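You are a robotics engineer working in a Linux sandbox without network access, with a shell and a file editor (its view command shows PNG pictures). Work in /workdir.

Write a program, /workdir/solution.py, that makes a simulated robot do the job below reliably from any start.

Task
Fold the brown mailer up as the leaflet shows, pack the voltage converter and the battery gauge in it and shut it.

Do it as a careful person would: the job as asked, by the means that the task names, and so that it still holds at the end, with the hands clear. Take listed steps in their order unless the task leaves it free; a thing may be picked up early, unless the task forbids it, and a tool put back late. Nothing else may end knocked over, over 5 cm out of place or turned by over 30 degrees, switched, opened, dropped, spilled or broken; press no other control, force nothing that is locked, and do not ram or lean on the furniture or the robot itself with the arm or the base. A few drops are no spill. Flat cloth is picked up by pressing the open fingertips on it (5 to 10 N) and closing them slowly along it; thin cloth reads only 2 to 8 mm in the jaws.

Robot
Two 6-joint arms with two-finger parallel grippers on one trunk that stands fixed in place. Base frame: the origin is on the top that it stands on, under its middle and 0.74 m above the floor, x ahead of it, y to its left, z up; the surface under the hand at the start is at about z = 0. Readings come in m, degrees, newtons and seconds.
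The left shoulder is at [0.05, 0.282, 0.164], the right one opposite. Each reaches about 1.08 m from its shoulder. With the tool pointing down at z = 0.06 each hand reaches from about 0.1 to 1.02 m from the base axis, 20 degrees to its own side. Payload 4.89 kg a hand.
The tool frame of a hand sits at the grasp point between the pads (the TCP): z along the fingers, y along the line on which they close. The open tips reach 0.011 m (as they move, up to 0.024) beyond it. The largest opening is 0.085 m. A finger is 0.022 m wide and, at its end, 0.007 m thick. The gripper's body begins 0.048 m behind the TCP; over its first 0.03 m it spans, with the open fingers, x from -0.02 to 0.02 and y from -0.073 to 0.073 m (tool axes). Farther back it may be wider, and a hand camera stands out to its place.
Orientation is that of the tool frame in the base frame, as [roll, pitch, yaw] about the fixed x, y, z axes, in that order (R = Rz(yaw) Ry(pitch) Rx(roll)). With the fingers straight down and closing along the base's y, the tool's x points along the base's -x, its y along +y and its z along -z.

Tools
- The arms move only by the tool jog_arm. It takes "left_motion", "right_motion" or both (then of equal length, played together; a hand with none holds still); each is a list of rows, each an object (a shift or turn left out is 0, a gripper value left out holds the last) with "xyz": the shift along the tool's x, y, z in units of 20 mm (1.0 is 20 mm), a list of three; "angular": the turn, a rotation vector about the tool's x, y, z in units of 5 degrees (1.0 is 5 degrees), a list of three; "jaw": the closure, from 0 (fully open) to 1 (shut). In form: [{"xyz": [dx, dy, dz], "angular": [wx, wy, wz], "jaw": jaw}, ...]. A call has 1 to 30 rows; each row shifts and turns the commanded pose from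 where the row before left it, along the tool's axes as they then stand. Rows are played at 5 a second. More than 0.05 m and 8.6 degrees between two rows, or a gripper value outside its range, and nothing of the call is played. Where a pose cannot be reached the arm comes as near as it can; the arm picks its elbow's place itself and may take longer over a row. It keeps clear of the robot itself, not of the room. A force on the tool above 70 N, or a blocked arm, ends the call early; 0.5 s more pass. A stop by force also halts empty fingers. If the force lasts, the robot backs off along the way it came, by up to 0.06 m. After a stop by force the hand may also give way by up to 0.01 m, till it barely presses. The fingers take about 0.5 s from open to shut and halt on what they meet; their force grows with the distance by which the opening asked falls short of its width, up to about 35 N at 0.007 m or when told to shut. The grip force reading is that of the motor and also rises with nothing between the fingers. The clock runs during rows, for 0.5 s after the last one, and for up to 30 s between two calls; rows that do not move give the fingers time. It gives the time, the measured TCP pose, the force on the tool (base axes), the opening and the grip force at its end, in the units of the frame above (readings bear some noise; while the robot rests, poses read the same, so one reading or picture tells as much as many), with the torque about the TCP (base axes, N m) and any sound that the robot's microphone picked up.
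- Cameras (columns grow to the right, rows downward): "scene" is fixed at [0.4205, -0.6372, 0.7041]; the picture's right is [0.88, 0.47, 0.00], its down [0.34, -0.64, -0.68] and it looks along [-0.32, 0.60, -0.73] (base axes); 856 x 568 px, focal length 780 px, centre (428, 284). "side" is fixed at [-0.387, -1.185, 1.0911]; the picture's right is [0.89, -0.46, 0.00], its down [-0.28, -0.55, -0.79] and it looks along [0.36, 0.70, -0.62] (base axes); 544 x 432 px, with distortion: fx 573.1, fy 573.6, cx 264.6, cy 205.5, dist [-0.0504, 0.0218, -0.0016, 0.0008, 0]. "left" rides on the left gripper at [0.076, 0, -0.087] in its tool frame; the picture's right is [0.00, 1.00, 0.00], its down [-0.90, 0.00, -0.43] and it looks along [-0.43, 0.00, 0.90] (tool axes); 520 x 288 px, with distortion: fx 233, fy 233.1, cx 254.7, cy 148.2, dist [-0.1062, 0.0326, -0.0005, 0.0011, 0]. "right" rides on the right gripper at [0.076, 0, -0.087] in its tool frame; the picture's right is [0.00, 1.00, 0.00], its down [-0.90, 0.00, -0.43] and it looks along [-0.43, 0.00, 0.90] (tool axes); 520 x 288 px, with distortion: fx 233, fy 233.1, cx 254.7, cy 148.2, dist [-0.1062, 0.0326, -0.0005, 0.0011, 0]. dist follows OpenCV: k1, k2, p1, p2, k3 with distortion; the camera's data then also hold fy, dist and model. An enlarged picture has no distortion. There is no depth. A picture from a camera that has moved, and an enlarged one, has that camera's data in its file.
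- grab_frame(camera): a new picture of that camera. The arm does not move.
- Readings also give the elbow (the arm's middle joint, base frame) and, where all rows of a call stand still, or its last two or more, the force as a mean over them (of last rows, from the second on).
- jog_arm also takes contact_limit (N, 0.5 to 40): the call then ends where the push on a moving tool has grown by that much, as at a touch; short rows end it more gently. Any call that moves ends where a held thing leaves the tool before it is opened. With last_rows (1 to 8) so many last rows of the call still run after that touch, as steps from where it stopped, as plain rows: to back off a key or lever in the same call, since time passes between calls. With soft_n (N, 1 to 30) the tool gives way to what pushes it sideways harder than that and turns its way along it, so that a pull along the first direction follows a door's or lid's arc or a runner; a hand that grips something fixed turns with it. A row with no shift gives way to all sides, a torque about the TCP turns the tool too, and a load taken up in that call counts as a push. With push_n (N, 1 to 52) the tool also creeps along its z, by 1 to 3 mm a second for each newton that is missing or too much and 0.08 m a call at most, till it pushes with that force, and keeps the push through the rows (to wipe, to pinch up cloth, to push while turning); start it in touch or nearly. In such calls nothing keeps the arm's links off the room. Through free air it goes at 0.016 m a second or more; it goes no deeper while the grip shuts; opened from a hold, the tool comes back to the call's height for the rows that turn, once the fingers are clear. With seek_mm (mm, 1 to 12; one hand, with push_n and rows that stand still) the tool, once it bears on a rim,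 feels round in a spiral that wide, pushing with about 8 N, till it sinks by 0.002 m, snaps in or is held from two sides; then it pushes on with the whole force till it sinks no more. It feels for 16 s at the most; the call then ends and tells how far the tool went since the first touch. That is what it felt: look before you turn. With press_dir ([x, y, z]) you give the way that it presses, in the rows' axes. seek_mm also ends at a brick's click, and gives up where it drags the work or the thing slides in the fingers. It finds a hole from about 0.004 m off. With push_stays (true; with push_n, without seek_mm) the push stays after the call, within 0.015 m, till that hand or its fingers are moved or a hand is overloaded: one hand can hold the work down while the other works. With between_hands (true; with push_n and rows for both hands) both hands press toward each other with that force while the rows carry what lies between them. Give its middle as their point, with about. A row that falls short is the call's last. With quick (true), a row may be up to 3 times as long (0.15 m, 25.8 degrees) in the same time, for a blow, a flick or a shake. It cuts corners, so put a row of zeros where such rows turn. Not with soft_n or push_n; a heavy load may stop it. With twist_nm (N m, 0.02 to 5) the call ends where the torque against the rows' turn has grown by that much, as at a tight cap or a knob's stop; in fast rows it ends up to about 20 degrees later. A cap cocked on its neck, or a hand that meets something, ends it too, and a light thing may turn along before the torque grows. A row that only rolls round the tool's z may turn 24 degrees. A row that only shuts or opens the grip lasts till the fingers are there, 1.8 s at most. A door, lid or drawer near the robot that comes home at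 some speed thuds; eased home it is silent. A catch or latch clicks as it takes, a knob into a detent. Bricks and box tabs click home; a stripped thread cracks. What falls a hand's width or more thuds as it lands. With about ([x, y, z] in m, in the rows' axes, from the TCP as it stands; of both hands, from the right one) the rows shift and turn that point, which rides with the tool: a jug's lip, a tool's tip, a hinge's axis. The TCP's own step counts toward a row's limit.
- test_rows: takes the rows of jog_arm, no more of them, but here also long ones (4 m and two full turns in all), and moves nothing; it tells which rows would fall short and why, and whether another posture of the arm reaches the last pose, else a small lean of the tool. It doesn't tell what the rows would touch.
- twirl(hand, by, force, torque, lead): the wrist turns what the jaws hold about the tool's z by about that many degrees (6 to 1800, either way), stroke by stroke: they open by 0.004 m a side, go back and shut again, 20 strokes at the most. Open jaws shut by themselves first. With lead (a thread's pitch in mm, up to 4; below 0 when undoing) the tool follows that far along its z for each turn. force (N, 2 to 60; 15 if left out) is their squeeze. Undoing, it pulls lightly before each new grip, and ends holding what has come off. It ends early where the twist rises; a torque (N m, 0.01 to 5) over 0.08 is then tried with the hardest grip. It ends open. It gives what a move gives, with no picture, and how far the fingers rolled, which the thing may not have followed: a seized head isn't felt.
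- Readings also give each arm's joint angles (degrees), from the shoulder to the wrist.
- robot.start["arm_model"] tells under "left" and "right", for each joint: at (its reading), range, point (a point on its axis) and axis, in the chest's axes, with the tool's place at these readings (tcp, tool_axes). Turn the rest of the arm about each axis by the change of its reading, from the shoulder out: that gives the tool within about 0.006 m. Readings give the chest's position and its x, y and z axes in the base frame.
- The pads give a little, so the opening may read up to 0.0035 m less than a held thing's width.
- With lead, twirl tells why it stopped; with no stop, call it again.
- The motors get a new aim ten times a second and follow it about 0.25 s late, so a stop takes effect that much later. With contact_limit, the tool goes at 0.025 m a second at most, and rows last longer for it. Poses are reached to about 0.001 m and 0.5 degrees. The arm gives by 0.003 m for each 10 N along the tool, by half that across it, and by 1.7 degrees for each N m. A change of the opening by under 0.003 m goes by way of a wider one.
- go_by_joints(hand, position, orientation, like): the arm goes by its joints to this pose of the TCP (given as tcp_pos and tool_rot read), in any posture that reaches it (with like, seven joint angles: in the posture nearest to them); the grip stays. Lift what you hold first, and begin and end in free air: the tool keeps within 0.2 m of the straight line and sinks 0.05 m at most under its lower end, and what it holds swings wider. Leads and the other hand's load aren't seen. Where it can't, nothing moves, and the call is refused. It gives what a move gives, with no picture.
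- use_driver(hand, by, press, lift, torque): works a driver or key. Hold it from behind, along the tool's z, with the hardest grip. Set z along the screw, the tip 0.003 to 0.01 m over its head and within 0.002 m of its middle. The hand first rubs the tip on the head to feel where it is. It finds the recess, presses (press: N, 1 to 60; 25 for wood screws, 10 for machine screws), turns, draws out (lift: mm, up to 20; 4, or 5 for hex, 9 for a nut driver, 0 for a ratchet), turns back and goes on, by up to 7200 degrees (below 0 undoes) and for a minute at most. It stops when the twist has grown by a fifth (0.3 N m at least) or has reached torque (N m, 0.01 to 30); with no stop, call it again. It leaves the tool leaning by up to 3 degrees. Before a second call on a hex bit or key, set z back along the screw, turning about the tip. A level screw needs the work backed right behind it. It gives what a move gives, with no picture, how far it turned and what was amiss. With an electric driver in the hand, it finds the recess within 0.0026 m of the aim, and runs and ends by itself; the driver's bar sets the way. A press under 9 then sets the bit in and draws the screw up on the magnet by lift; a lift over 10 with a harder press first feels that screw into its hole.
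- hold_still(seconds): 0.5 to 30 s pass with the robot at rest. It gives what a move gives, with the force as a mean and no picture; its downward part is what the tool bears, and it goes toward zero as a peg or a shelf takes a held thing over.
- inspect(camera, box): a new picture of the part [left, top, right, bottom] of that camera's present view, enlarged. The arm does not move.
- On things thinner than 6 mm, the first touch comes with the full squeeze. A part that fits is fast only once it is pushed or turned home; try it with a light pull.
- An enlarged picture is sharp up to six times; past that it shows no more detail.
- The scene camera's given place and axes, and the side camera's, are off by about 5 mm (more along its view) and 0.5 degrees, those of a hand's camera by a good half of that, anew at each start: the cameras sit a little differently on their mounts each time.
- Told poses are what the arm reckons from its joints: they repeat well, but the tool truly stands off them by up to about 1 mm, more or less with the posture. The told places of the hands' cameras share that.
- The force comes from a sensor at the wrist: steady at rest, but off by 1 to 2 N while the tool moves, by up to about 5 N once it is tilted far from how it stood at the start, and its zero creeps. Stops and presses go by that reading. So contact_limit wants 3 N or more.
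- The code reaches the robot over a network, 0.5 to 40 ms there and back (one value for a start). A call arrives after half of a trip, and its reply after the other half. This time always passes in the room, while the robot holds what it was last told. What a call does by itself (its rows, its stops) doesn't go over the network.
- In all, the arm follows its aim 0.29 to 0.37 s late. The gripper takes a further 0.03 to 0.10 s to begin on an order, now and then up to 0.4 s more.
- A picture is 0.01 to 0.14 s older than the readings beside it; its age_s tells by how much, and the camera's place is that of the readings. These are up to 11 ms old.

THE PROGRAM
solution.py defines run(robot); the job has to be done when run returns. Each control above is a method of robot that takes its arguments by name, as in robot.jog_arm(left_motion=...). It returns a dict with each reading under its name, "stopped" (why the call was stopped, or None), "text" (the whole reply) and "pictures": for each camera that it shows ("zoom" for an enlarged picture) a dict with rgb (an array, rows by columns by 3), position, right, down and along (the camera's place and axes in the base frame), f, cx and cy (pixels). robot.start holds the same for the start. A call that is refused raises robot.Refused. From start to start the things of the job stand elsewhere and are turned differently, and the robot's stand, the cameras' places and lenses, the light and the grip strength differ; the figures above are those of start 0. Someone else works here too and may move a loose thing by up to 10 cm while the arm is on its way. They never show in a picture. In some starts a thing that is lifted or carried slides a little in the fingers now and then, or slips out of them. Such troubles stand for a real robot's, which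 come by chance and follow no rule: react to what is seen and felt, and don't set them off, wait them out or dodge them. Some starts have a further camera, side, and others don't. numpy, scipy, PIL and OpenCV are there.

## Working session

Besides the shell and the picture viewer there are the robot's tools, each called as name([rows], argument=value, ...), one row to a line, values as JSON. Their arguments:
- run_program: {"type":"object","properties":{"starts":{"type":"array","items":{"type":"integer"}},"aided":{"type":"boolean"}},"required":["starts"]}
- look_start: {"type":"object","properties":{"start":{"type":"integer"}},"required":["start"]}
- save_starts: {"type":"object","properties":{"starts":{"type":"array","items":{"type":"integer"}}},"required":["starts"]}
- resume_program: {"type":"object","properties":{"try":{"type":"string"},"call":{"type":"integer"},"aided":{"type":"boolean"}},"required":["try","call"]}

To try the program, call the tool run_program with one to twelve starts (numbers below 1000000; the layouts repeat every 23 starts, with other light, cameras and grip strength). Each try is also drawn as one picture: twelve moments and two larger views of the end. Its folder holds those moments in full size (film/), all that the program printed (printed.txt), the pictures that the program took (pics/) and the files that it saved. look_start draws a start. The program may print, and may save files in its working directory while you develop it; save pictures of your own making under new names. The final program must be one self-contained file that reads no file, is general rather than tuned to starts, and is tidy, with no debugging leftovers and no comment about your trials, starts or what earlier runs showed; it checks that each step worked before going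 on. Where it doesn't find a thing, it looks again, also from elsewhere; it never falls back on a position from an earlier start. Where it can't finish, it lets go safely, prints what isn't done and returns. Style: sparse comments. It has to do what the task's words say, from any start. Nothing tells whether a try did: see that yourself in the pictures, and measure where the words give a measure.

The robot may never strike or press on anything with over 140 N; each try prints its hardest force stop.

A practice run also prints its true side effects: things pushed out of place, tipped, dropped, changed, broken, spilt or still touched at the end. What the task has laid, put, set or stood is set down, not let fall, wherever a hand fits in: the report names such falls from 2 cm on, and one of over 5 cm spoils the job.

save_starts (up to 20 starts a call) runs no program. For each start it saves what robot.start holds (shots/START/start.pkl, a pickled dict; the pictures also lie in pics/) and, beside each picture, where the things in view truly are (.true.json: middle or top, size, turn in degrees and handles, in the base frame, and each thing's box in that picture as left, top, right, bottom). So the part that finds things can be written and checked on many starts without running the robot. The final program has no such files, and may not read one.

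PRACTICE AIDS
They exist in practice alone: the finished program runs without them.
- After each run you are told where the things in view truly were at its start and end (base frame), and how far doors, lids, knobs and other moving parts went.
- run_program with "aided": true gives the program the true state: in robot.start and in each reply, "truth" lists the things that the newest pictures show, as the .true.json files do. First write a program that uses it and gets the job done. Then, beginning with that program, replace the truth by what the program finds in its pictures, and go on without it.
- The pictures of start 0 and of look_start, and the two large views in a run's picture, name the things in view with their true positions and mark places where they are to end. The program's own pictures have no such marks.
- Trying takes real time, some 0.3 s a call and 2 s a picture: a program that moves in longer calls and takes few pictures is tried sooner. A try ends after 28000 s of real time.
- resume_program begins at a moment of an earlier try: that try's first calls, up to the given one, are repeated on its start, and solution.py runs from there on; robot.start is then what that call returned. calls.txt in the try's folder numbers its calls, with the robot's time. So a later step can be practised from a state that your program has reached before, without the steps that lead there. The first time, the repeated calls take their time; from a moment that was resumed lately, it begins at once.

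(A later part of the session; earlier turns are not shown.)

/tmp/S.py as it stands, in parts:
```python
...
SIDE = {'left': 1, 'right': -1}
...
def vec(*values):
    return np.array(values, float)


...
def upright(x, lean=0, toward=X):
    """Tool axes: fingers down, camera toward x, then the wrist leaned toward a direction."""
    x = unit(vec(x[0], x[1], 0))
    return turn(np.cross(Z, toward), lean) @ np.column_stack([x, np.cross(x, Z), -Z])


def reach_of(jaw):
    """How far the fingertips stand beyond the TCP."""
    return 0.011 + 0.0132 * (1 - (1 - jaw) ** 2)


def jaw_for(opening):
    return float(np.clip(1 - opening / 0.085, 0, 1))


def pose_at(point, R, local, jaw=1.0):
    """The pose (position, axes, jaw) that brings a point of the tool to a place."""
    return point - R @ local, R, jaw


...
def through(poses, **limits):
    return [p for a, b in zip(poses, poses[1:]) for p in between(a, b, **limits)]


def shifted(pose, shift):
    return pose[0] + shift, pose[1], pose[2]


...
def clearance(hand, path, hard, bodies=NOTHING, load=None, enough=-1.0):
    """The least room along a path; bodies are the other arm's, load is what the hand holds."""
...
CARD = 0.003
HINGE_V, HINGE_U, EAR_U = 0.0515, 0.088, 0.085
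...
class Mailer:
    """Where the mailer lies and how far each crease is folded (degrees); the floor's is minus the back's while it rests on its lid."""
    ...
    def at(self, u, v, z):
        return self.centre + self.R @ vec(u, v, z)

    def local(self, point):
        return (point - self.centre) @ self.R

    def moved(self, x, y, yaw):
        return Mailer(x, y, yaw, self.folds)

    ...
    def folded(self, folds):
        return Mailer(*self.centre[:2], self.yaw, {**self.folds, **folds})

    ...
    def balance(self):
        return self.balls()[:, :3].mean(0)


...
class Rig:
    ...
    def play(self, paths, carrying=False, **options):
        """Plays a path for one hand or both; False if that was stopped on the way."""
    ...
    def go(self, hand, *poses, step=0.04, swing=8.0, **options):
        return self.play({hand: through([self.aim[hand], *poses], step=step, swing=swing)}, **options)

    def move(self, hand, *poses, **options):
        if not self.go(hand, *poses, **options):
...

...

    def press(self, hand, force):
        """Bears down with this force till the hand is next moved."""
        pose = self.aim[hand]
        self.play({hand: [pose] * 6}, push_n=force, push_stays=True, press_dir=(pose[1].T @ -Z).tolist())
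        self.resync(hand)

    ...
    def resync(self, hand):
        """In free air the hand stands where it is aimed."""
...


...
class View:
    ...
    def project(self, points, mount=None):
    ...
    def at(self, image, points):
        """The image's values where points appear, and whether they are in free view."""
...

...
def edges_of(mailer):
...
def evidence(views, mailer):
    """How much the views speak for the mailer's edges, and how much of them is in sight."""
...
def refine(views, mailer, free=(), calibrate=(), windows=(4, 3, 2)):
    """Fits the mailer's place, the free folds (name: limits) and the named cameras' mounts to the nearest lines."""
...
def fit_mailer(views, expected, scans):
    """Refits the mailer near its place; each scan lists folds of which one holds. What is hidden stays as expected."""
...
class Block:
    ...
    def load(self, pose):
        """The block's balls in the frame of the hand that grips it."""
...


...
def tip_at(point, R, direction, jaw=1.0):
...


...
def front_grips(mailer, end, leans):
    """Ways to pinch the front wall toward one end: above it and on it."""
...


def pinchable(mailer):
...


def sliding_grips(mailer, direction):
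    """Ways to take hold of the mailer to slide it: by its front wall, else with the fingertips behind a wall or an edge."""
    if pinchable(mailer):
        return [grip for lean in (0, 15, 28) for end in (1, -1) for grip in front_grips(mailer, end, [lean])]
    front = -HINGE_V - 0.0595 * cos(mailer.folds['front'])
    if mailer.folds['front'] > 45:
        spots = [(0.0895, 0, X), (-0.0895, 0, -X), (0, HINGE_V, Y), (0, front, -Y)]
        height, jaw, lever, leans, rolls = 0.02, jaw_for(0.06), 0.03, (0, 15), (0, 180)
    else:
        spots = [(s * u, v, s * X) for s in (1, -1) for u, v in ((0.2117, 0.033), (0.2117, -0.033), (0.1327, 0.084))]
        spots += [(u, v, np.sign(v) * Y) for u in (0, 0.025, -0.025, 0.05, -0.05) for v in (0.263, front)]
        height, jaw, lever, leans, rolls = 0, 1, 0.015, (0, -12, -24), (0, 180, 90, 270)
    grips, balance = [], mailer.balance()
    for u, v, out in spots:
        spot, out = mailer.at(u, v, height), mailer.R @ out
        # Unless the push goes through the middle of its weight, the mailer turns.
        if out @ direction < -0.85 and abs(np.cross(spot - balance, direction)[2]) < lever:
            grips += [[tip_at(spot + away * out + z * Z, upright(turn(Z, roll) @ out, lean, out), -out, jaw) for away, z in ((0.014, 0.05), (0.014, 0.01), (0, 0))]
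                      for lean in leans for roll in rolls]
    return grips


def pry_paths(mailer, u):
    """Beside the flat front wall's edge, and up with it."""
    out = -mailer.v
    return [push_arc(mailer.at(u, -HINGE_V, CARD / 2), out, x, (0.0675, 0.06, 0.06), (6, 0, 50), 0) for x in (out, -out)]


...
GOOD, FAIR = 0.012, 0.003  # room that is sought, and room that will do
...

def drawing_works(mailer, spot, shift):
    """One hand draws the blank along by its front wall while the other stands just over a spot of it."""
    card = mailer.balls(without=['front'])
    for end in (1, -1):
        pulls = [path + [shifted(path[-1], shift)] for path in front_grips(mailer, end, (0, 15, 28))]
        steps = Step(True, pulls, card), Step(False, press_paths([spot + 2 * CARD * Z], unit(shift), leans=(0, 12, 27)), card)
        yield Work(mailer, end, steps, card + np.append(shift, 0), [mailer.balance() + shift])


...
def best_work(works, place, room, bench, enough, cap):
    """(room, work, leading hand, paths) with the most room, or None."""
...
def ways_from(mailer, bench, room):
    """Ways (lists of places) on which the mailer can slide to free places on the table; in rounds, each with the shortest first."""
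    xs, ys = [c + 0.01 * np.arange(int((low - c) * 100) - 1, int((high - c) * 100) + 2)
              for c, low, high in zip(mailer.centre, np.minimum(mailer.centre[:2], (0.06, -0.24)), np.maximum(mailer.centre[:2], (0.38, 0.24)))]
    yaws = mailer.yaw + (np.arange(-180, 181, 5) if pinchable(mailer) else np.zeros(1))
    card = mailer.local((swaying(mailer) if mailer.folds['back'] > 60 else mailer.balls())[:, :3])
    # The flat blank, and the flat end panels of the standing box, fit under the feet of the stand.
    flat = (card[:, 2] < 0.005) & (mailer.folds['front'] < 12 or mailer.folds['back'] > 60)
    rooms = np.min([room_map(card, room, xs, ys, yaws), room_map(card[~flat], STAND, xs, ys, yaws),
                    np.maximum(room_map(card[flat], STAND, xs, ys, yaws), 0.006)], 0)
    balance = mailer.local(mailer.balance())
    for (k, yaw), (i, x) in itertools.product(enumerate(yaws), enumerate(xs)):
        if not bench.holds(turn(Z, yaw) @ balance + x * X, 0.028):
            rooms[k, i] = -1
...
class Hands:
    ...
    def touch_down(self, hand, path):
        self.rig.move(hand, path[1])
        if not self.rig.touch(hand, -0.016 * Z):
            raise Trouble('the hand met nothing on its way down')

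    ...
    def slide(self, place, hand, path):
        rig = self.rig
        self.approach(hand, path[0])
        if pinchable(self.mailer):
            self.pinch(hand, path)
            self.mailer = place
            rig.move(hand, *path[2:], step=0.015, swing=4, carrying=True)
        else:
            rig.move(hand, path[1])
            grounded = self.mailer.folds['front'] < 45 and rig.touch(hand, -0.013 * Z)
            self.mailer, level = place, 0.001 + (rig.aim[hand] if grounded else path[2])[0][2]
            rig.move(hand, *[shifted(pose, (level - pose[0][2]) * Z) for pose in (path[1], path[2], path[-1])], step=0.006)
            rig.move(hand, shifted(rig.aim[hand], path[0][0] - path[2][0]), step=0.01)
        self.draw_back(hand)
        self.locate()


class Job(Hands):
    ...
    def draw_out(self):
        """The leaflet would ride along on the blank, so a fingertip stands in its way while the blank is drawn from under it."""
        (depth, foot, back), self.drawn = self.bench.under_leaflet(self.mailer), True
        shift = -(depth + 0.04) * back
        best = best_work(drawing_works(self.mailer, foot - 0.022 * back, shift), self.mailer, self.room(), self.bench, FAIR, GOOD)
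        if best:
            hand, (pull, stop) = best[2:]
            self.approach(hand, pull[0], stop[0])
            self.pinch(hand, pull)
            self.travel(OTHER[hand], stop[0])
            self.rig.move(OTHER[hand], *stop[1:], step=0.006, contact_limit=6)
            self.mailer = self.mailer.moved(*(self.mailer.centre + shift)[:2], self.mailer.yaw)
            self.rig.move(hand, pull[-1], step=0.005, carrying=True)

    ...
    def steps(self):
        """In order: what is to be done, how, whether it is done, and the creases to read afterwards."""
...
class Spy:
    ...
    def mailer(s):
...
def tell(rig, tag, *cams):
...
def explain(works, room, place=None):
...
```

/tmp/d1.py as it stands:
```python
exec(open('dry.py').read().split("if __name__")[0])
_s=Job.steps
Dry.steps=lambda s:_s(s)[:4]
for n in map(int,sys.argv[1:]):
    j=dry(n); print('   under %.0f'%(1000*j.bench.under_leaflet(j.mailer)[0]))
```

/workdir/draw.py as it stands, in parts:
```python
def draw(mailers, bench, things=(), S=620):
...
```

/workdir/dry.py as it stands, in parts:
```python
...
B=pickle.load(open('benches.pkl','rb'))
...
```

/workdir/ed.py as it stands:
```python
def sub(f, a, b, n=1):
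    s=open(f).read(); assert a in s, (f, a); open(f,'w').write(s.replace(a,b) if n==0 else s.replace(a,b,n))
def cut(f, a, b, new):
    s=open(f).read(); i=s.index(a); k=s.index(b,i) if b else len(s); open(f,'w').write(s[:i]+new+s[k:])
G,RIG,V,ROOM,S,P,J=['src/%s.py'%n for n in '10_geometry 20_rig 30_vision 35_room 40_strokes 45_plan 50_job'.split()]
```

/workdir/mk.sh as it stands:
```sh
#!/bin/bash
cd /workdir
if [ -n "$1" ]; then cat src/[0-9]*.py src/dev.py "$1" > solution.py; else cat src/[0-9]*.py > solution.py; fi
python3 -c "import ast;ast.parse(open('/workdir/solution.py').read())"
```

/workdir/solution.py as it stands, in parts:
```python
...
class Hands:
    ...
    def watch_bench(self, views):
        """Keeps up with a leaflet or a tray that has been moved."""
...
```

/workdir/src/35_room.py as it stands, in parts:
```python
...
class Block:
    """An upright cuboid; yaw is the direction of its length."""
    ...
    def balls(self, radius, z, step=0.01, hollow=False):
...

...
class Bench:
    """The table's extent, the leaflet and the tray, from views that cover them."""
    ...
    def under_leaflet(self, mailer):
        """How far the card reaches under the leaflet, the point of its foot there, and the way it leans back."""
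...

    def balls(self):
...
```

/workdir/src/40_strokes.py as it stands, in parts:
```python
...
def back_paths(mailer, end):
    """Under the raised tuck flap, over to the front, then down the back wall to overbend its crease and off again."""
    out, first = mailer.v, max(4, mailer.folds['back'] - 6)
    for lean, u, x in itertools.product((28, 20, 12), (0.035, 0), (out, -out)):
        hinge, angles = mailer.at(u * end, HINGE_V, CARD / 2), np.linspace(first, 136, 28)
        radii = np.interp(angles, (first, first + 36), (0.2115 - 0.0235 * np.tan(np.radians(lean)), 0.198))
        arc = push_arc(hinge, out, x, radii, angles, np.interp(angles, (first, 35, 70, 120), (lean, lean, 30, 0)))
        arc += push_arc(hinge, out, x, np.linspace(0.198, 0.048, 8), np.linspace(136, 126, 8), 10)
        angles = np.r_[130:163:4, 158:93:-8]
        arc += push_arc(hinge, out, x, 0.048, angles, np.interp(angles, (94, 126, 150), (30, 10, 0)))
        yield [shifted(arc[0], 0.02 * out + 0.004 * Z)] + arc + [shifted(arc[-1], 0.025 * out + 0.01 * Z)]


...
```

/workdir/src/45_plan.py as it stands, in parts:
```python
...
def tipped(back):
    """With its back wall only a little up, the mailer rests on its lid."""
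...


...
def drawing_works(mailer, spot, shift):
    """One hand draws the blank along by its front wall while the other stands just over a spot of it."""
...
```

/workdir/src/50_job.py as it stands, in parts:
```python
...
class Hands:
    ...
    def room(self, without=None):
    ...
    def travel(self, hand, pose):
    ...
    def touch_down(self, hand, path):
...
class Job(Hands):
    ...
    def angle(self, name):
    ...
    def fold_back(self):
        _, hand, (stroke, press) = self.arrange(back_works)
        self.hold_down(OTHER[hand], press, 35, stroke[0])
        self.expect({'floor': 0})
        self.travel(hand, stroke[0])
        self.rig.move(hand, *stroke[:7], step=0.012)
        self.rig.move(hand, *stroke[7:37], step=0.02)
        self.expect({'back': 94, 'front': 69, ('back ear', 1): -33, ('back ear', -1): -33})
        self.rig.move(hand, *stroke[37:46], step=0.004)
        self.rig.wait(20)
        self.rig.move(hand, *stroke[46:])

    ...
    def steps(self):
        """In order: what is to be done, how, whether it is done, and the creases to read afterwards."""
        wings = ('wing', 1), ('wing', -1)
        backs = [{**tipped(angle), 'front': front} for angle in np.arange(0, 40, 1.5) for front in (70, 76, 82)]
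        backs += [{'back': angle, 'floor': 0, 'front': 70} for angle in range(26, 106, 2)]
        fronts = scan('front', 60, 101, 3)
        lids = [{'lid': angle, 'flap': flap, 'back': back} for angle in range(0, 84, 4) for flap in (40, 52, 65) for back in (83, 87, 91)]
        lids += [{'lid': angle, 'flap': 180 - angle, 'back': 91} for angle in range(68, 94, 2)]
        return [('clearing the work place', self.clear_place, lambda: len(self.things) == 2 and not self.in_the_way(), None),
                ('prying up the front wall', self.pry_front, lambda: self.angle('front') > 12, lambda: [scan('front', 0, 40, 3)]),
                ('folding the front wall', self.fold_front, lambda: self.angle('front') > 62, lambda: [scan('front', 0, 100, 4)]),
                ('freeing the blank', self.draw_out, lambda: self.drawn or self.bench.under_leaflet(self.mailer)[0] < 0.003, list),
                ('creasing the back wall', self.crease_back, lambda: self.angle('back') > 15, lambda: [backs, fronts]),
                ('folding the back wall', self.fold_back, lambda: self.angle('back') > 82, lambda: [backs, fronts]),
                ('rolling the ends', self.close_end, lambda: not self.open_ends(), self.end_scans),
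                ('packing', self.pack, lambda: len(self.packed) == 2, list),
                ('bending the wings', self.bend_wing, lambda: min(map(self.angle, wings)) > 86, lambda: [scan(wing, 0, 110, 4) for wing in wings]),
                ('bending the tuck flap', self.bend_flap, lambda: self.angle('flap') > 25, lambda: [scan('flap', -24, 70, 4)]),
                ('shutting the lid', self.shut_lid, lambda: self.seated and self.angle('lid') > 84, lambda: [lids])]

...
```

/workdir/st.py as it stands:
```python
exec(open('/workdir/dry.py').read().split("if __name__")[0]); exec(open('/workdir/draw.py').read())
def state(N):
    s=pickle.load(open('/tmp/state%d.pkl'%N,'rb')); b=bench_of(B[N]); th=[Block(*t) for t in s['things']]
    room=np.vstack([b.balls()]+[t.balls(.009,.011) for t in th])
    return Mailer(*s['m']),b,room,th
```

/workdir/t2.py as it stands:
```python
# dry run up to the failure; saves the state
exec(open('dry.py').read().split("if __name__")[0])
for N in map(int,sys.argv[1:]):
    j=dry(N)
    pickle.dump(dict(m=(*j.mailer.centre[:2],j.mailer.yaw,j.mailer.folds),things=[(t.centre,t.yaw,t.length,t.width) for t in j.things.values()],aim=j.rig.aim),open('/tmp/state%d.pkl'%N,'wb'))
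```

```bash
cd /workdir; export OMP_NUM_THREADS=1; cat mkres.py; cat > /tmp/d3.py <<'EOF'
exec(open('st.py').read().replace("exec(open('/workdir/draw.py').read())",""))
for N in (8,11,17):
    o=B[N]; b=Bench.__new__(Bench); b.__dict__.update(o['bench']); b.tray=Block(*o['tray']); m=Mailer(*o['m'],{'front':77}); room=b.balls()
    depth,foot,back=b.under_leaflet(m); print(N,foot)
    ws=list(drawing_works(m,foot-.022*back,-(depth+.04)*back)); explain(ws,room)
EOF
python3 /tmp/d3.py
cat > /tmp/body.py <<'EOF'
m = job.mailer; shift = vec(-0.02, 0.09, 0); opts = []
for hand, spot, x in itertools.product(SIDE, [(0, 0.03), (0, 0.08)], [m.u, -m.u, m.v, -m.v]):
    path = [pose_at(m.at(*spot, CARD + z), upright(x), vec(0, 0, reach_of(0)), 0.0) for z in (0.03, 0.007, 0)]
    opts.append((clearance(hand, path + [shifted(path[-1], shift)], job.room()) + .01 * abs(x @ m.u), len(opts), hand, spot, path))
_, k, hand, spot, path = max(opts); print(_, k, hand, spot)
rig = job.rig
job.travel(hand, path[0]); job.touch_down(hand, path); tell(rig, 'down')
for f in (8, 8, 16):
    rig.play({hand: [rig.aim[hand]] * 4}, push_n=f); rig.resync(hand)
    rig.go(hand, shifted(rig.aim[hand], shift / 3), step=0.004, push_n=f); rig.resync(hand); tell(rig, 'drag %d' % f, hand); print(rig.aim[hand][0])
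rig.move(hand, shifted(rig.aim[hand], 0.03 * Z)); tell(rig, 'up', hand)
EOF
python3 mkres.py 066_start85 1 /tmp/body.py
```

```text
"""mkres.py RUN DUMP body.py : builds solution.py that restores the job's state from a dump and runs body(job)"""
import sys,pickle,base64,glob,os
run,n,body=sys.argv[1:4]
d=pickle.load(open(glob.glob('runs/%s/d%02d_*.pkl'%(run,int(n)))[0],'rb')); s=pickle.load(open('runs/%s/d01_survey.pkl'%run,'rb'))
blob=base64.b64encode(pickle.dumps(dict(mounts=d['mounts'],prior=d['prior'],truth=d['truth'],bench=s['bench'],tray=s['tray'],things=s['things']))).decode()
open('/tmp/tail.py','w').write(open('e.py').read()+'''
import base64
D=pickle.loads(base64.b64decode(%r))
'''%blob+open(body).read()+'''
def run(robot):
    out = sys.stdout; sys.stdout = open('log.txt', 'w')
    robot = Spy(robot); job = Dev(robot); job.mounts.update(D['mounts']); job.n = 100
    job.bench = b = Bench.__new__(Bench); b.__dict__.update(D['bench']); b.tray = Block(*D['tray'])
    job.fixed = b.balls()
    job.mailer = Mailer(*D['truth']); robot.folds = {**D['truth'][3], **robot.folds}; robot.folds.pop('floor')
    try:
        body(job); msg = 'DONE'
    except Exception as e:
        print(' < '.join('%s:%d' % (x.name, x.lineno) for x in traceback.extract_tb(e.__traceback__)[::-1][:5])); msg = 'FAIL %r' % e
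    t = job.truth(); job.log(msg, t and fs(t.folds)); sys.stdout = out; print(msg)
''')
os.system('./mk.sh /tmp/tail.py')
8 [-0.0855 -0.2161  0.    ]
  end 1 space 30 l#0 card 30 table 29 ; r#52 card 29 hand-room 9
  end 1 space 30 r#0 card 30 table 29 ; l#56 card 29 hand-room 9
  end -1 space 30 l#1 card 30 table 29 ; r#52 card 29 hand-room 9
  end -1 space 30 r#0 card 30 table 29 ; l#56 card 29 hand-room 9
11 [-0.1418 -0.1311  0.    ]
  end 1 space -6 l#0 card 30 table 29 ; r#52 card 29 hand-room 9
  end 1 space -6 r#0 card 30 table 29 ; l#49 card 30 hand-room 8
  end -1 space -6 l#0 card 30 table 29 ; r#52 card 29 hand-room 9
  end -1 space -6 r#0 card 30 table 29 ; l#49 card 30 hand-room 8
17 [-0.0925 -0.1108  0.    ]
  end 1 space -17 l#0 card 30 table 29 ; r#36 card 30 hand-room 8
  end 1 space -17 r#0 card 30 table 29 ; l#56 card 29 hand-room 8
  end -1 space -17 l#0 card 30 table 29 ; r#36 card 30 hand-room 8
  end -1 space -17 r#0 card 30 table 29 ; l#56 card 29 hand-room 8
```

```bash
cd /workdir; export OMP_NUM_THREADS=1; cat > /tmp/fix4.py <<'EOF'
from ed import *
sub(P, "def drawing_works(mailer, spot, shift):", "def drawing_works(mailer, spot, shift, room):")
sub(P, """    card = mailer.balls(without=['front'])
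    for end in (1, -1):
        pulls""", """    card, drawn = mailer.balls(without=['front']), mailer.balls() + np.append(shift, 0)
    for end in (1, -1):
        pulls""")
sub(P, "card + np.append(shift, 0), [mailer.balance() + shift])", "drawn[drawn[:, 2] > 0.008], [mailer.balance() + shift], (drawn, room))")
sub(J, """        shift = -(depth + 0.04) * back
        best = best_work(drawing_works(self.mailer, foot - 0.022 * back, shift), self.mailer, self.room(), self.bench, FAIR, GOOD)
""", """        shift, room = -(depth + 0.04) * back, self.room()
        best = best_work(drawing_works(self.mailer, foot - 0.022 * back, shift, room), self.mailer, room, self.bench, FAIR, GOOD)
""")
EOF
PYTHONPATH=. python3 /tmp/fix4.py && ./mk.sh e0.py && cp solution.py /tmp/S.py; (python3 /tmp/d1.py 8 11 17 21 > /tmp/dry_b.txt 2>&1 &)
(echo "def body(job):"; sed 's/^/    /' /tmp/body.py) > /tmp/body2.py; python3 mkres.py 066_start85 1 /tmp/body2.py; sed -n 22,26p runs/066_start85/calls.txt
```

```text
22 53.3 s grab_frame
23 59.0 s jog_arm
24 59.9 s jog_arm
25 84.8 s jog_arm
26 85.6 s jog_arm
```

resume_program(try="066_start85", call=24, aided=true)

```text
start 85: the program ran to its end; ended at 83 s after 16 calls; force stops 0; side effects: none; picture: runs/068_start85/film.png
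truly, at the start (base frame, m): brown mailer middle [0.14, 0.082, 0.002], turned -101.0 degrees; voltage converter middle [0.01, -0.227, 0.008], turned 84.0 degrees; brown mailer inside top [0.144, 0.082, 0.003], turned -101.0 degrees; battery gauge middle [0.012, -0.129, 0.009], turned 178.0 degrees; mailer leaflet middle [0.496, 0.099, 0.134], turned -88.0 degrees; brown mailer tuck flap middle [0.372, 0.036, 0.002], turned to -0.1 degrees (shut 90.0, open 0.0); brown mailer left lid wing middle [0.317, 0.148, 0.002], turned to 0.0 degrees (shut 90.0, open 0.0); brown mailer lid middle [0.297, 0.051, 0.002], turned to 0.0 degrees (shut 90.0, open 0.0); blue parts tray middle [0.191, -0.259, 0.006], turned -59.0 degrees
truly, at the end (base frame, m): brown mailer middle [0.135, 0.163, 0.002], turned -111.0 degrees; voltage converter middle [0.01, -0.227, 0.008], turned 84.0 degrees; brown mailer inside top [0.138, 0.161, 0.003], turned -111.0 degrees; battery gauge middle [0.012, -0.129, 0.009], turned 178.0 degrees; brown mailer back wall middle [0.21, 0.133, 0.002], turned to -0.0 degrees (shut 90.0, open 0.0); brown mailer left back ear middle [0.248, 0.234, 0.002], turned to 0.1 degrees (shut 90.0, open 0.0); brown mailer lid middle [0.284, 0.105, 0.002], turned to 0.0 degrees (shut 90.0, open 0.0); brown mailer left outer wall middle [0.177, 0.273, 0.002], turned to 0.0 degrees (shut 90.0, open 0.0); brown mailer right back ear middle [0.17, 0.034, 0.002], turned to 0.1 degrees (shut 90.0, open 0.0); brown mailer left lid wing middle [0.32, 0.197, 0.002], turned to 0.2 degrees (shut 90.0, open 0.0); brown mailer front wall middle [0.059, 0.192, 0.002], turned to 0.1 degrees (shut 90.0, open 0.0); brown mailer right outer wall middle [0.092, 0.052, 0.002],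 turned to 0.0 degrees (shut 90.0, open 0.0); brown mailer left wall top middle [0.189, 0.303, 0.002], turned to 0.0 degrees (shut 90.0, open 0.0); brown mailer right lid wing middle [0.249, 0.013, 0.002], turned to 0.6 degrees (shut 90.0, open 0.0); brown mailer left front ear middle [0.099, 0.291, 0.002], turned to 0.0 degrees (shut 90.0, open 0.0); brown mailer tuck flap middle [0.355, 0.078, 0.002], turned to -0.1 degrees (shut 90.0, open 0.0)
truly, parts that move: brown mailer tuck flap turns from 90 (shut) to 0 (open) degrees: -0.1 at the start, -0.1 to -0 on the way, -0.1 at the end; brown mailer left lid wing turns from 90 (shut) to 0 (open) degrees: 0 at the start, 0 to 0.2 on the way, 0.2 at the end; brown mailer lid turns from 90 (shut) to 0 (open) degrees: 0 at the start, 0 to 0.1 on the way, 0 at the end; brown mailer left back ear turns from 90 (shut) to 0 (open) degrees: 0 at the start, 0 to 0.1 on the way, 0.1 at the end; brown mailer left wall top turns from 90 (shut) to 0 (open) degrees: 0 at the start, 0 to 0 on the way, 0 at the end; brown mailer left outer wall turns from 90 (shut) to 0 (open) degrees: 0 at the start, 0 to 0 on the way, 0 at the end; brown mailer left inner wall turns from 90 (shut) to 0 (open) degrees: 0 at the start, 0 to 0 on the way, 0 at the end; brown mailer back wall turns from 90 (shut) to 0 (open) degrees: 0 at the start, 0 to 0 on the way, -0 at the end
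DONE
```

```bash
cd /workdir; cat runs/068_start85/log.txt; cut -c1-150 runs/068_start85/trace.txt | tail -14; cat /tmp/dry_b.txt
```

```text
0.03900000000000001 12 right (0, 0.08)
[4] t=69 down [0.14, 0.082, 0.002] -101.0 tilt 0  | l F[-0.4 -0.3 -0.4] r F[-1.  -1.1  2.1]
[7] t=73 drag 8 [0.139, 0.107, 0.002] -105.0 tilt 0  | l F[ 0.  -0.4 -0.6] r F[3.6 1.4 7.5]
[0.2125 0.0959 0.0131]
[10] t=77 drag 8 [0.139, 0.133, 0.002] -109.0 tilt 0  | l F[ 0.   0.  -0.3] r F[3.5 1.9 7.8]
[0.2059 0.126  0.0133]
[13] t=81 drag 16 [0.135, 0.163, 0.002] -111.0 tilt 0  | l F[ 0.5 -0.1 -0.3] r F[ 6.5  4.3 17.1]
[0.2    0.1551 0.0119]
   [14] stop: row 1 (right hand): the held thing left the tool; the commanded 
[16] t=83 up [0.135, 0.163, 0.002] -111.0 tilt 0  | l F[ 0.2 -0.2 -0.5] r F[-0.8 -0.2 -0.1]
[16] t=83 DONE 
1 66 j R=26  | r [1.3, 77.9, 43.3] o85.3 F[-0.5, 0.2, 0.1] | box 0.14 0.082 0.002 -101.0 0 
2 67 j R=1  | r [0.3, 80.4, 44.5] o85.3 F[-1.1, 0.4, 0.2] | box 0.14 0.082 0.002 -101.0 0 
3 68 j R=1  | r [0.1, 80.2, 20.5] o85.3 F[-0.8, 0.4, 0.3] | box 0.14 0.082 0.002 -101.0 0 
4 69 j R=8 contact_l=4.0 STOP | r [-0.5, 80.5, 13.5] o85.3 F[-1.0, -1.1, 2.1] | box 0.14 0.082 0.002 -101.0 0 
5 71 j R=4 push_n=8  | r [-0.5, 80.4, 13.2] o85.5 F[0.2, -1.2, 7.1] | box 0.14 0.082 0.002 -101.0 0 
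6 73 j R=8 push_n=8  | r [-8.3, 73.9, 13.1] o85.5 F[3.6, 1.4, 7.5] | box 0.139 0.107 0.002 -105.0 0 
8 75 j R=4 push_n=8  | r [-8.1, 73.8, 13.2] o85.5 F[1.0, 0.5, 7.8] | box 0.139 0.108 0.002 -105.0 0 
9 77 j R=8 push_n=8  | r [-15.2, 65.5, 13.3] o85.3 F[3.5, 1.9, 7.8] | box 0.139 0.133 0.002 -109.0 0 
11 78 j R=4 push_n=16  | r [-15.2, 65.6, 13.1] o85.5 F[5.7, 0.8, 18.1] | box 0.139 0.133 0.002 -109.0 0 
12 81 j R=8 push_n=16  | r [-15.9, 63.5, 11.9] o87.2 F[6.5, 4.3, 17.1] | box 0.135 0.163 0.002 -111.0 0 
14 82 j R=1 STOP | r [-17.1, 62.4, 27.1] o85.3 F[-0.3, -0.0, 0.5] | box 0.135 0.163 0.002 -111.0 0 
15 83 j R=2  | r [-15.3, 63.4, 41.9] o85.3 F[-0.8, -0.2, -0.1] | box 0.135 0.163 0.002 -111.0 0 
8 (14,-19,109) | clpl [l (26,30)] | prwa L020 | fowa R+4 | frbl cpu 14 t 211
   under -40
11 (11,-15,98) | clpl [l (24,28)] | prwa L016 | fowa L+12 | frbl cpu 11 t 193
   under -40
17 (14,-14,92) | clpl [l (26,30)] | prwa L019 | fowa R-20 | frbl cpu 8 t 181
   under -40
21 (10,-16,107) | clpl | prwa L019 | fowa L+15 | frbl cpu 6 t 175
   under -40
```

```bash
cd /workdir; export OMP_NUM_THREADS=1; cat > /tmp/fix5.py <<'EOF'
from ed import *
cut(S, "def sliding_grips", "def pry_paths", '''def sliding_grips(mailer, direction):
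    """Ways to take hold of the mailer to slide it: by its front wall, else with the open fingers on the blank or behind the shut box."""
    if pinchable(mailer):
        return [grip for lean in (0, 15, 28) for end in (1, -1) for grip in front_grips(mailer, end, [lean])]
    if mailer.folds['front'] <= 45:
        return [[tip_at(mailer.at(0, v, CARD + z), upright(x, lean, x), -Z, 0.0) for z in (0.03, 0.007, 0)]
                for lean in (0, 15, -15) for v in (0.08, 0.02) for x in (mailer.u, -mailer.u, mailer.v, -mailer.v)]
    sides = (mailer.u, 0.0895), (-mailer.u, 0.0895), (mailer.v, HINGE_V), (-mailer.v, HINGE_V)
    return [[tip_at(mailer.centre + (far + away) * out + z * Z, upright(x, lean, out), -out, jaw_for(0.06)) for away, z in ((0.014, 0.07), (0.014, 0.02), (0, 0.02))]
            for out, far in sides if out @ direction < -0.9 for lean in (0, 15) for x in (out, -out)]


''')
cut(J, "        else:\n            rig.move(hand, path[1])", "            rig.move(hand, shifted(rig.aim[hand], path[0][0]", '''        elif self.mailer.folds['front'] <= 45:
            self.touch_down(hand, path)
            self.mailer = place
            rig.press(hand, 25, *path[3:])
        else:
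            self.mailer = place
            rig.move(hand, path[1], path[2], path[-1], step=0.006)
''')
cut(RIG, "    def press(self", "        self.resync(hand)", '''    def press(self, hand, force, *poses):
        """Bears down with this force, through the poses if there are any, till the hand is next moved."""
        pose = self.aim[hand]
        path = [pose] * 6 + through([pose, *poses], step=0.005, swing=2.5)
        self.play({hand: path}, push_n=force, push_stays=True, press_dir=(pose[1].T @ -Z).tolist())
''')
sub(P, "    yaws = mailer.yaw + (np.arange(-180, 181, 5) if pinchable(mailer) else np.zeros(1))\n", "    swing = 180 if pinchable(mailer) else 20 * (mailer.folds['lid'] < 66)\n    yaws = mailer.yaw + np.arange(-swing, swing + 1, 5)\n")
EOF
PYTHONPATH=. python3 /tmp/fix5.py && ./mk.sh e0.py && cp solution.py /tmp/S.py; (timeout 250 python3 t2.py 16 > /tmp/dry_a.txt 2>&1 &) ;  (timeout 250 python3 t2.py 18 > /tmp/dry_b.txt 2>&1 &) 
cat > /tmp/est.py <<'EOF'
exec(open('tv.py').read())
job=Job.__new__(Job); st={s[0]:s[3] for s in job.steps()}
for p in sys.argv[1:]:
    d,views,prior,truth=load(p); keys=set(k for s in d['scans'] for k in s[0]) if d.get('scans') else set()
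    sc=st['shutting the lid']() if 'lid' in keys else st['creasing the back wall']() if 'floor' in keys else d.get('scans',())
    t=time.time(); m=fit_mailer(views,prior,sc)
    print(p[5:-4],' '.join('%s %.0f/%.0f/%.0f'%(k,prior.folds[k],m.folds[k],truth.folds[k]) for k in ('front','back','lid','flap')),'err',(truth.local(m.centre)[:2]*1000).round(1),'%.0fs'%(time.time()-t),flush=True)
EOF
grep -n "creasing\|folding the back\|bending\|shutting" runs/066_start49/log.txt runs/066_start58/log.txt runs/066_start45/log.txt | cut -c1-100; ls runs/066_start49 runs/066_start58 runs/066_start45 | grep locate | tr '\n' ' '
```

```text
runs/066_start49/log.txt:9:[90] t=252 creasing the back wall
runs/066_start49/log.txt:14:[131] t=367 folding the back wall
runs/066_start49/log.txt:17:[158] t=465 folding the back wall
runs/066_start49/log.txt:19:folding the back wall: the fingers did not close on the card
runs/066_start49/log.txt:21:[173] t=515 folding the back wall
runs/066_start49/log.txt:26:[219] t=682 folding the back wall
runs/066_start49/log.txt:29:[248] t=799 folding the back wall
runs/066_start49/log.txt:32:[277] t=914 folding the back wall
runs/066_start49/log.txt:35:[305] t=1027 folding the back wall
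runs/066_start49/log.txt:38:[335] t=1143 folding the back wall
runs/066_start49/log.txt:42:[363] t=1255 FAIL Trouble('folding the back wall did not work') front=72
runs/066_start58/log.txt:9:[94] t=274 creasing the back wall
runs/066_start58/log.txt:14:[141] t=410 folding the back wall
runs/066_start58/log.txt:47:[436] t=1320 bending the wings
runs/066_start58/log.txt:50:[463] t=1401 bending the wings
runs/066_start58/log.txt:55:[502] t=1508 bending the wings
runs/066_start58/log.txt:58:[523] t=1575 bending the tuck flap
runs/066_start58/log.txt:61:[554] t=1669 shutting the lid
runs/066_start58/log.txt:64:shutting the lid: the lid jams
runs/066_start58/log.txt:66:[578] t=1765 shutting the lid
runs/066_start45/log.txt:9:[91] t=256 creasing the back wall
runs/066_start45/log.txt:14:[133] t=382 folding the back wall
runs/066_start45/log.txt:46:[391] t=1150 bending the wings
runs/066_start45/log.txt:49:[412] t=1217 bending the wings
runs/066_start45/log.txt:54:[451] t=1320 bending the tuck flap
runs/066_start45/log.txt:57:[480] t=1399 shutting the lid
runs/066_start45/log.txt:60:[508] t=1502 shutting the lid
runs/066_start45/log.txt:61:shutting the lid: the hands find no room to work
runs/066_start45/log.txt:63:[514] t=1550 shutting the lid
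runs/066_start45/log.txt:64:shutting the lid: the hands find no room to work
runs/066_start45/log.txt:66:[521] t=1598 shutting the lid
runs/066_start45/log.txt:67:shutting the lid: the hands find no room to work
runs/066_start45/log.txt:69:[531] t=1649 shutting the lid
runs/066_start45/log.txt:70:shutting the lid: the hands find no room to work
runs/066_start45/log.txt:72:[540] t=1699 shutting the lid
runs/066_start45/log.txt:73:shutting the lid: the hands find no room to work
runs/066_start45/log.txt:75:[548] t=1748 shutting the lid
d03_locate.pkl d05_locate.pkl d07_locate.pkl d09_locate.pkl d11_locate.pkl d13_locate.pkl d15_locate.pkl d17_locate.pkl d19_locate.pkl d21_locate.pkl d23_locate.pkl d26_locate.pkl d28_locate.pkl d30_locate.pkl d32_locate.pkl d34_locate.pkl d36_locate.pkl d38_locate.pkl d39_locate.pkl d40_locate.pkl d41_locate.pkl d42_locate.pkl d43_locate.pkl d03_locate.pkl d05_locate.pkl d07_locate.pkl d09_locate.pkl d11_locate.pkl d13_locate.pkl d15_locate.pkl d17_locate.pkl d19_locate.pkl d21_locate.pkl d23_locate.pkl d25_locate.pkl d27_locate.pkl d03_locate.pkl d05_locate.pkl d07_locate.pkl d09_locate.pkl d11_locate.pkl d13_locate.pkl d15_locate.pkl d17_locate.pkl d19_locate.pkl d21_locate.pkl d23_locate.pkl d25_locate.pkl d27_locate.pkl d29_locate.pkl d31_locate.pkl d33_locate.pkl d35_locate.pkl d37_locate.pkl d39_locate.pkl d41_locate.pkl d43_locate.pkl 
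```

```bash
cd /workdir; export OMP_NUM_THREADS=1; L=$(ls runs/066_start58/*locate.pkl | tail -5); python3 /tmp/est.py runs/066_start49/d09_locate.pkl runs/066_start49/d11_locate.pkl runs/066_start58/d09_locate.pkl runs/066_start58/d11_locate.pkl $L $(ls runs/066_start45/*locate.pkl | tail -8 | head -4) $(ls runs/066_start47/*locate.pkl | tail -5); cat /tmp/dry_a.txt /tmp/dry_b.txt
```

```text
066_start49/d09_locate front 83/65/80 back 21/18/12 lid 0/0/0 flap 0/0/-0 err [ 0.3 -0.6] 2s
066_start49/d11_locate front 69/82/80 back 94/12/14 lid 0/0/16 flap 0/0/1 err [ 0.2 -0.6] 2s
066_start58/d09_locate front 79/79/79 back 21/20/20 lid 0/0/1 flap 0/0/-0 err [0.2 0.9] 3s
066_start58/d11_locate front 79/79/78 back 20/20/21 lid 0/0/0 flap 0/0/-0 err [0.6 0.4] 1s
066_start58/d35_locate front 89/89/89 back 82/82/82 lid 0/-0/-1 flap 0/0/-0 err [ 0.4 -0.4] 1s
066_start58/d37_locate front 89/89/89 back 82/82/83 lid 0/13/12 flap 0/0/2 err [ 0.4 -1.5] 2s
066_start58/d39_locate front 89/89/89 back 91/82/83 lid 0/12/11 flap 0/0/2 err [ 0.7 -2. ] 2s
066_start58/d41_locate front 89/89/88 back 89/82/83 lid 0/12/12 flap 39/38/35 err [ 0.4 -1.8] 2s
066_start58/d43_locate front 89/89/88 back 89/83/83 lid 0/28/29 flap 43/52/51 err [0.8 0.8] 4s
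066_start45/d34_locate front 89/89/89 back 82/82/83 lid 0/-0/-1 flap 0/0/-0 err [-0.2 -1.1] 3s
066_start45/d36_locate front 89/89/89 back 89/87/87 lid 0/0/1 flap 39/39/38 err [ 0.6 -0.8] 2s
066_start45/d38_locate front 89/89/89 back 87/90/91 lid 89/90/91 flap 90/86/88 err [ 2.  -0.7] 5s
066_start45/d39_locate front 89/89/89 back 89/90/91 lid 90/90/91 flap 69/72/88 err [ 1.6 -0.8] 4s
066_start47/d36_locate front 89/89/89 back 83/85/83 lid 0/-3/-1 flap 0/0/-0 err [-1.   1.8] 3s
066_start47/d38_locate front 89/89/89 back 83/83/83 lid 0/0/-1 flap 0/0/-0 err [-1.8 -0.1] 1s
066_start47/d40_locate front 89/89/89 back 89/90/87 lid 0/-2/1 flap 39/39/38 err [-1.6  1.3] 2s
066_start47/d42_locate front 89/89/83 back 88/92/91 lid 89/89/91 flap 90/91/88 err [-1.4 -1.4] 4s
066_start47/d44_locate front 89/89/89 back 92/92/91 lid 89/88/91 flap 88/97/88 err [-1.1 -0.9] 4s
```

```bash
cd /workdir; export OMP_NUM_THREADS=1; cat > /tmp/v.py <<'EOF'
exec(open('tv.py').read())
d,views,prior,truth=load('runs/066_start49/d09_locate.pkl')
job=Job.__new__(Job); st={s[0]:s[3] for s in job.steps()}
m=fit_mailer(views,prior,st['creasing the back wall']())
print(evidence(views,m),evidence(views,truth),evidence(views,refine(views,truth,{'back':(0,30),'floor':(-30,0),'front':(60,100)})), m.folds['floor'],truth.folds['floor'],prior.centre,truth.centre,prior.yaw,truth.yaw)
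for a in (9,12,15,18,21): print(a,[round(evidence(views,prior.folded({**tipped(a),'front':f}))[0]) for f in (64,70,76,82)], [round(evidence(views,refine(views,prior.folded({**tipped(a),'front':f})))[0]) for f in (64,70,76,82)])
ims=[]
for v in views:
    im=cv2.resize(v.rgb,None,fx=2,fy=2)
    for mm,c in ((m,(255,0,0)),(truth,(0,255,0))):
        for p in v.project(edges_of(mm)[0]): cv2.circle(im,tuple(int(c*2+.5) for c in p),1,c,-1)
    ims.append(im)
cv2.imwrite('/tmp/v.png',np.vstack(ims)[...,::-1])
EOF
python3 /tmp/v.py; cat /tmp/dry_a.txt /tmp/dry_b.txt
```

```text
(np.float64(251.97033830848267), np.float64(814.9883130517951)) (np.float64(238.81210030221723), np.float64(848.4684814192515)) (np.float64(265.86632793044805), np.float64(843.1932825582746)) -22.749439180369286 -13 [ 0.3067 -0.0786  0.    ] [ 0.3063 -0.0799  0.    ] 94.00518061848872 94.0
9 [198, 198, 210, 234] [203, 201, 212, 235]
12 [196, 214, 201, 249] [201, 212, 205, 253]
15 [190, 194, 231, 226] [192, 203, 232, 243]
18 [226, 231, 248, 237] [229, 245, 240, 236]
21 [229, 263, 255, 249] [231, 266, 257, 253]
```

View /tmp/v.png

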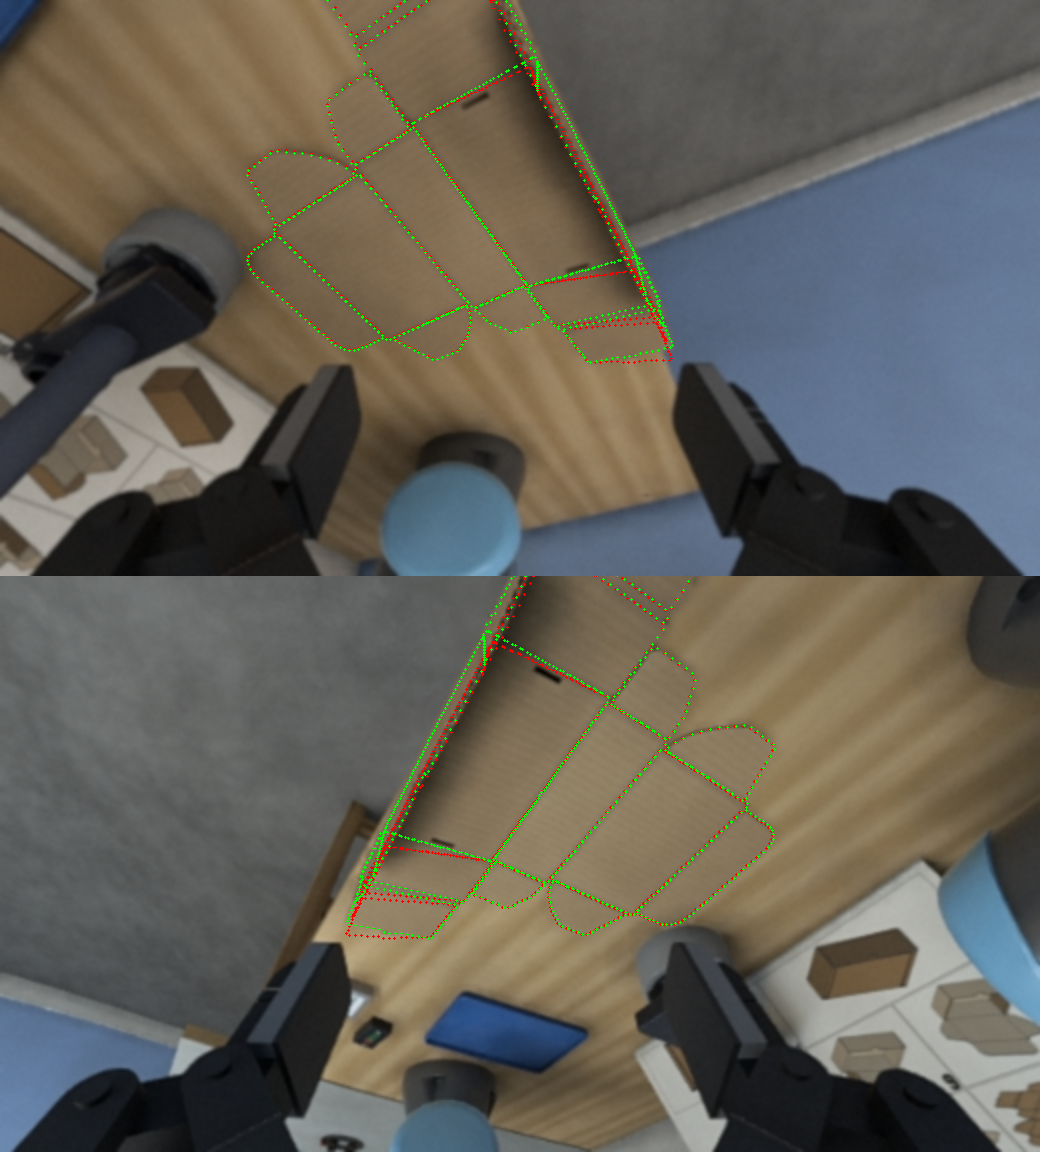

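```bash
cd /workdir; export OMP_NUM_THREADS=1; cat > /tmp/fix6.py <<'EOF'
from ed import *
sub(S, "max(4, mailer.folds['back'] - 6)", "np.clip(mailer.folds['back'] - 15, 4, 34)")
sub(J, "*stroke[:7], step=0.012)", "*stroke[:9], step=0.012)")
sub(J, "*stroke[7:37]", "*stroke[9:37]")
sub(J, "lambda: self.angle('back') > 15, lambda: [backs, fronts]),", "lambda: self.angle('back') > 15, lambda: [backs]),")
EOF
grep -n "def back_paths" -A12 src/40_strokes.py | grep first; sleep 45; cat /tmp/dry_a.txt /tmp/dry_b.txt
```

```text
88-    out, first = mailer.v, max(4, mailer.folds['back'] - 6)
90-        hinge, angles = mailer.at(u * end, HINGE_V, CARD / 2), np.linspace(first, 136, 28)
91-        radii = np.interp(angles, (first, first + 36), (0.2115 - 0.0235 * np.tan(np.radians(lean)), 0.198))
92-        arc = push_arc(hinge, out, x, radii, angles, np.interp(angles, (first, 35, 70, 120), (lean, lean, 30, 0)))
```

```bash
cd /workdir; export OMP_NUM_THREADS=1; sleep 20; cat /tmp/dry_a.txt /tmp/dry_b.txt; pgrep -fa t2.py; PYTHONPATH=. python3 /tmp/fix6.py && ./mk.sh e0.py && cp solution.py /tmp/S.py
```

```text
16 (14,8,-101) | clpl [r (30,-32)] | prwa ->l(9,13,-121) L013 | fowa ->l(13,16,-106) L+14 | frbl | crwa ->l(13,15,-101) ->l(12,11,-86) L-7 | fowa ->r(18,9,-26) R+6 | roen ->l(25,18,79) R-17.4.1.1.0.2.6 ->l(22,4,-66) R+11.4.0.1.0.0.6 | papa R06 [r (23,2)] L06 [l (21,7)] | bewi R+16 ->r(23,0,-91) L-16 | befl R+14 | shli R+7 R+12 cpu 191 t 1218
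15133 timeout 250 python3 t2.py 18
```

```bash
cd /workdir; export OMP_NUM_THREADS=1; cat /tmp/dry_b.txt; pkill -f t2.py; (timeout 100 python3 /tmp/d1.py 18 > /tmp/dry_b.txt 2>&1 &); python3 -m pyflakes solution.py 2>&1 | head; cat > /tmp/v.py <<'EOF'
exec(open('tv.py').read())
for r in ('066_start44','066_start85','066_start49'):
    d,views,prior,truth=load('runs/%s/d01_survey.pkl'%r)
    b=Bench(views); print(b.leaflet,d['bench']['leaflet'],b.tray.centre,b.tray.size,b.under_leaflet(prior)[0])
    j=Job.__new__(Job); j.bench=b; j.mailer=prior; j.fixed=b.balls(); j.overview=lambda:views
    d,v2,prior,truth=load('runs/%s/d07_locate.pkl'%r); j.mailer=truth; j.overview=lambda:[]; j.watch_bench(v2); print('  ',b.leaflet,j.fixed.shape)
EOF
python3 /tmp/v.py; sleep 25; cat /tmp/dry_b.txt; ./mk.sh e.py
```

```text
python3.13: No module named pyflakes
(np.float64(-0.1499999999999998), np.float64(-0.17199999999999976), np.int64(174)) (np.float64(-0.1499999999999998), np.float64(-0.17199999999999976), np.float64(174.0)) [0.0632 0.2027 0.    ] (np.float64(0.18623100280761734), np.float64(0.1281229934692384)) 0.011030108630939204
   (np.float64(-0.02599999999999969), np.float64(-0.07599999999999968), np.int64(194)) (556, 4)
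(np.float64(0.4020000000000007), np.float64(0.09200000000000047), np.int64(2)) (np.float64(0.4020000000000007), np.float64(0.09200000000000047), np.float64(2.0)) [ 0.192  -0.2592  0.    ] (np.float64(0.18871020507812516), np.float64(0.12786160278320324)) 0.005377196362264533
   (np.float64(0.4300000000000007), np.float64(0.16000000000000053), np.int64(-8)) (556, 4)
(np.float64(-0.10599999999999976), np.float64(-0.027999999999999636), np.int64(182)) (np.float64(-0.10599999999999976), np.float64(-0.027999999999999636), np.float64(182.0)) [0.0704 0.2457 0.    ] (np.float64(0.18750805664062517), np.float64(0.12927542114257823)) -0.06907906664425076
   (np.float64(-0.10599999999999976), np.float64(-0.027999999999999636), np.int64(182)) (558, 4)
18 (14,11,-101) | clpl | prwa ->l(10,14,-121) L014 | fowa ->l(11,17,-106) L+13 | frbl cpu 31 t 186
   under -26
```

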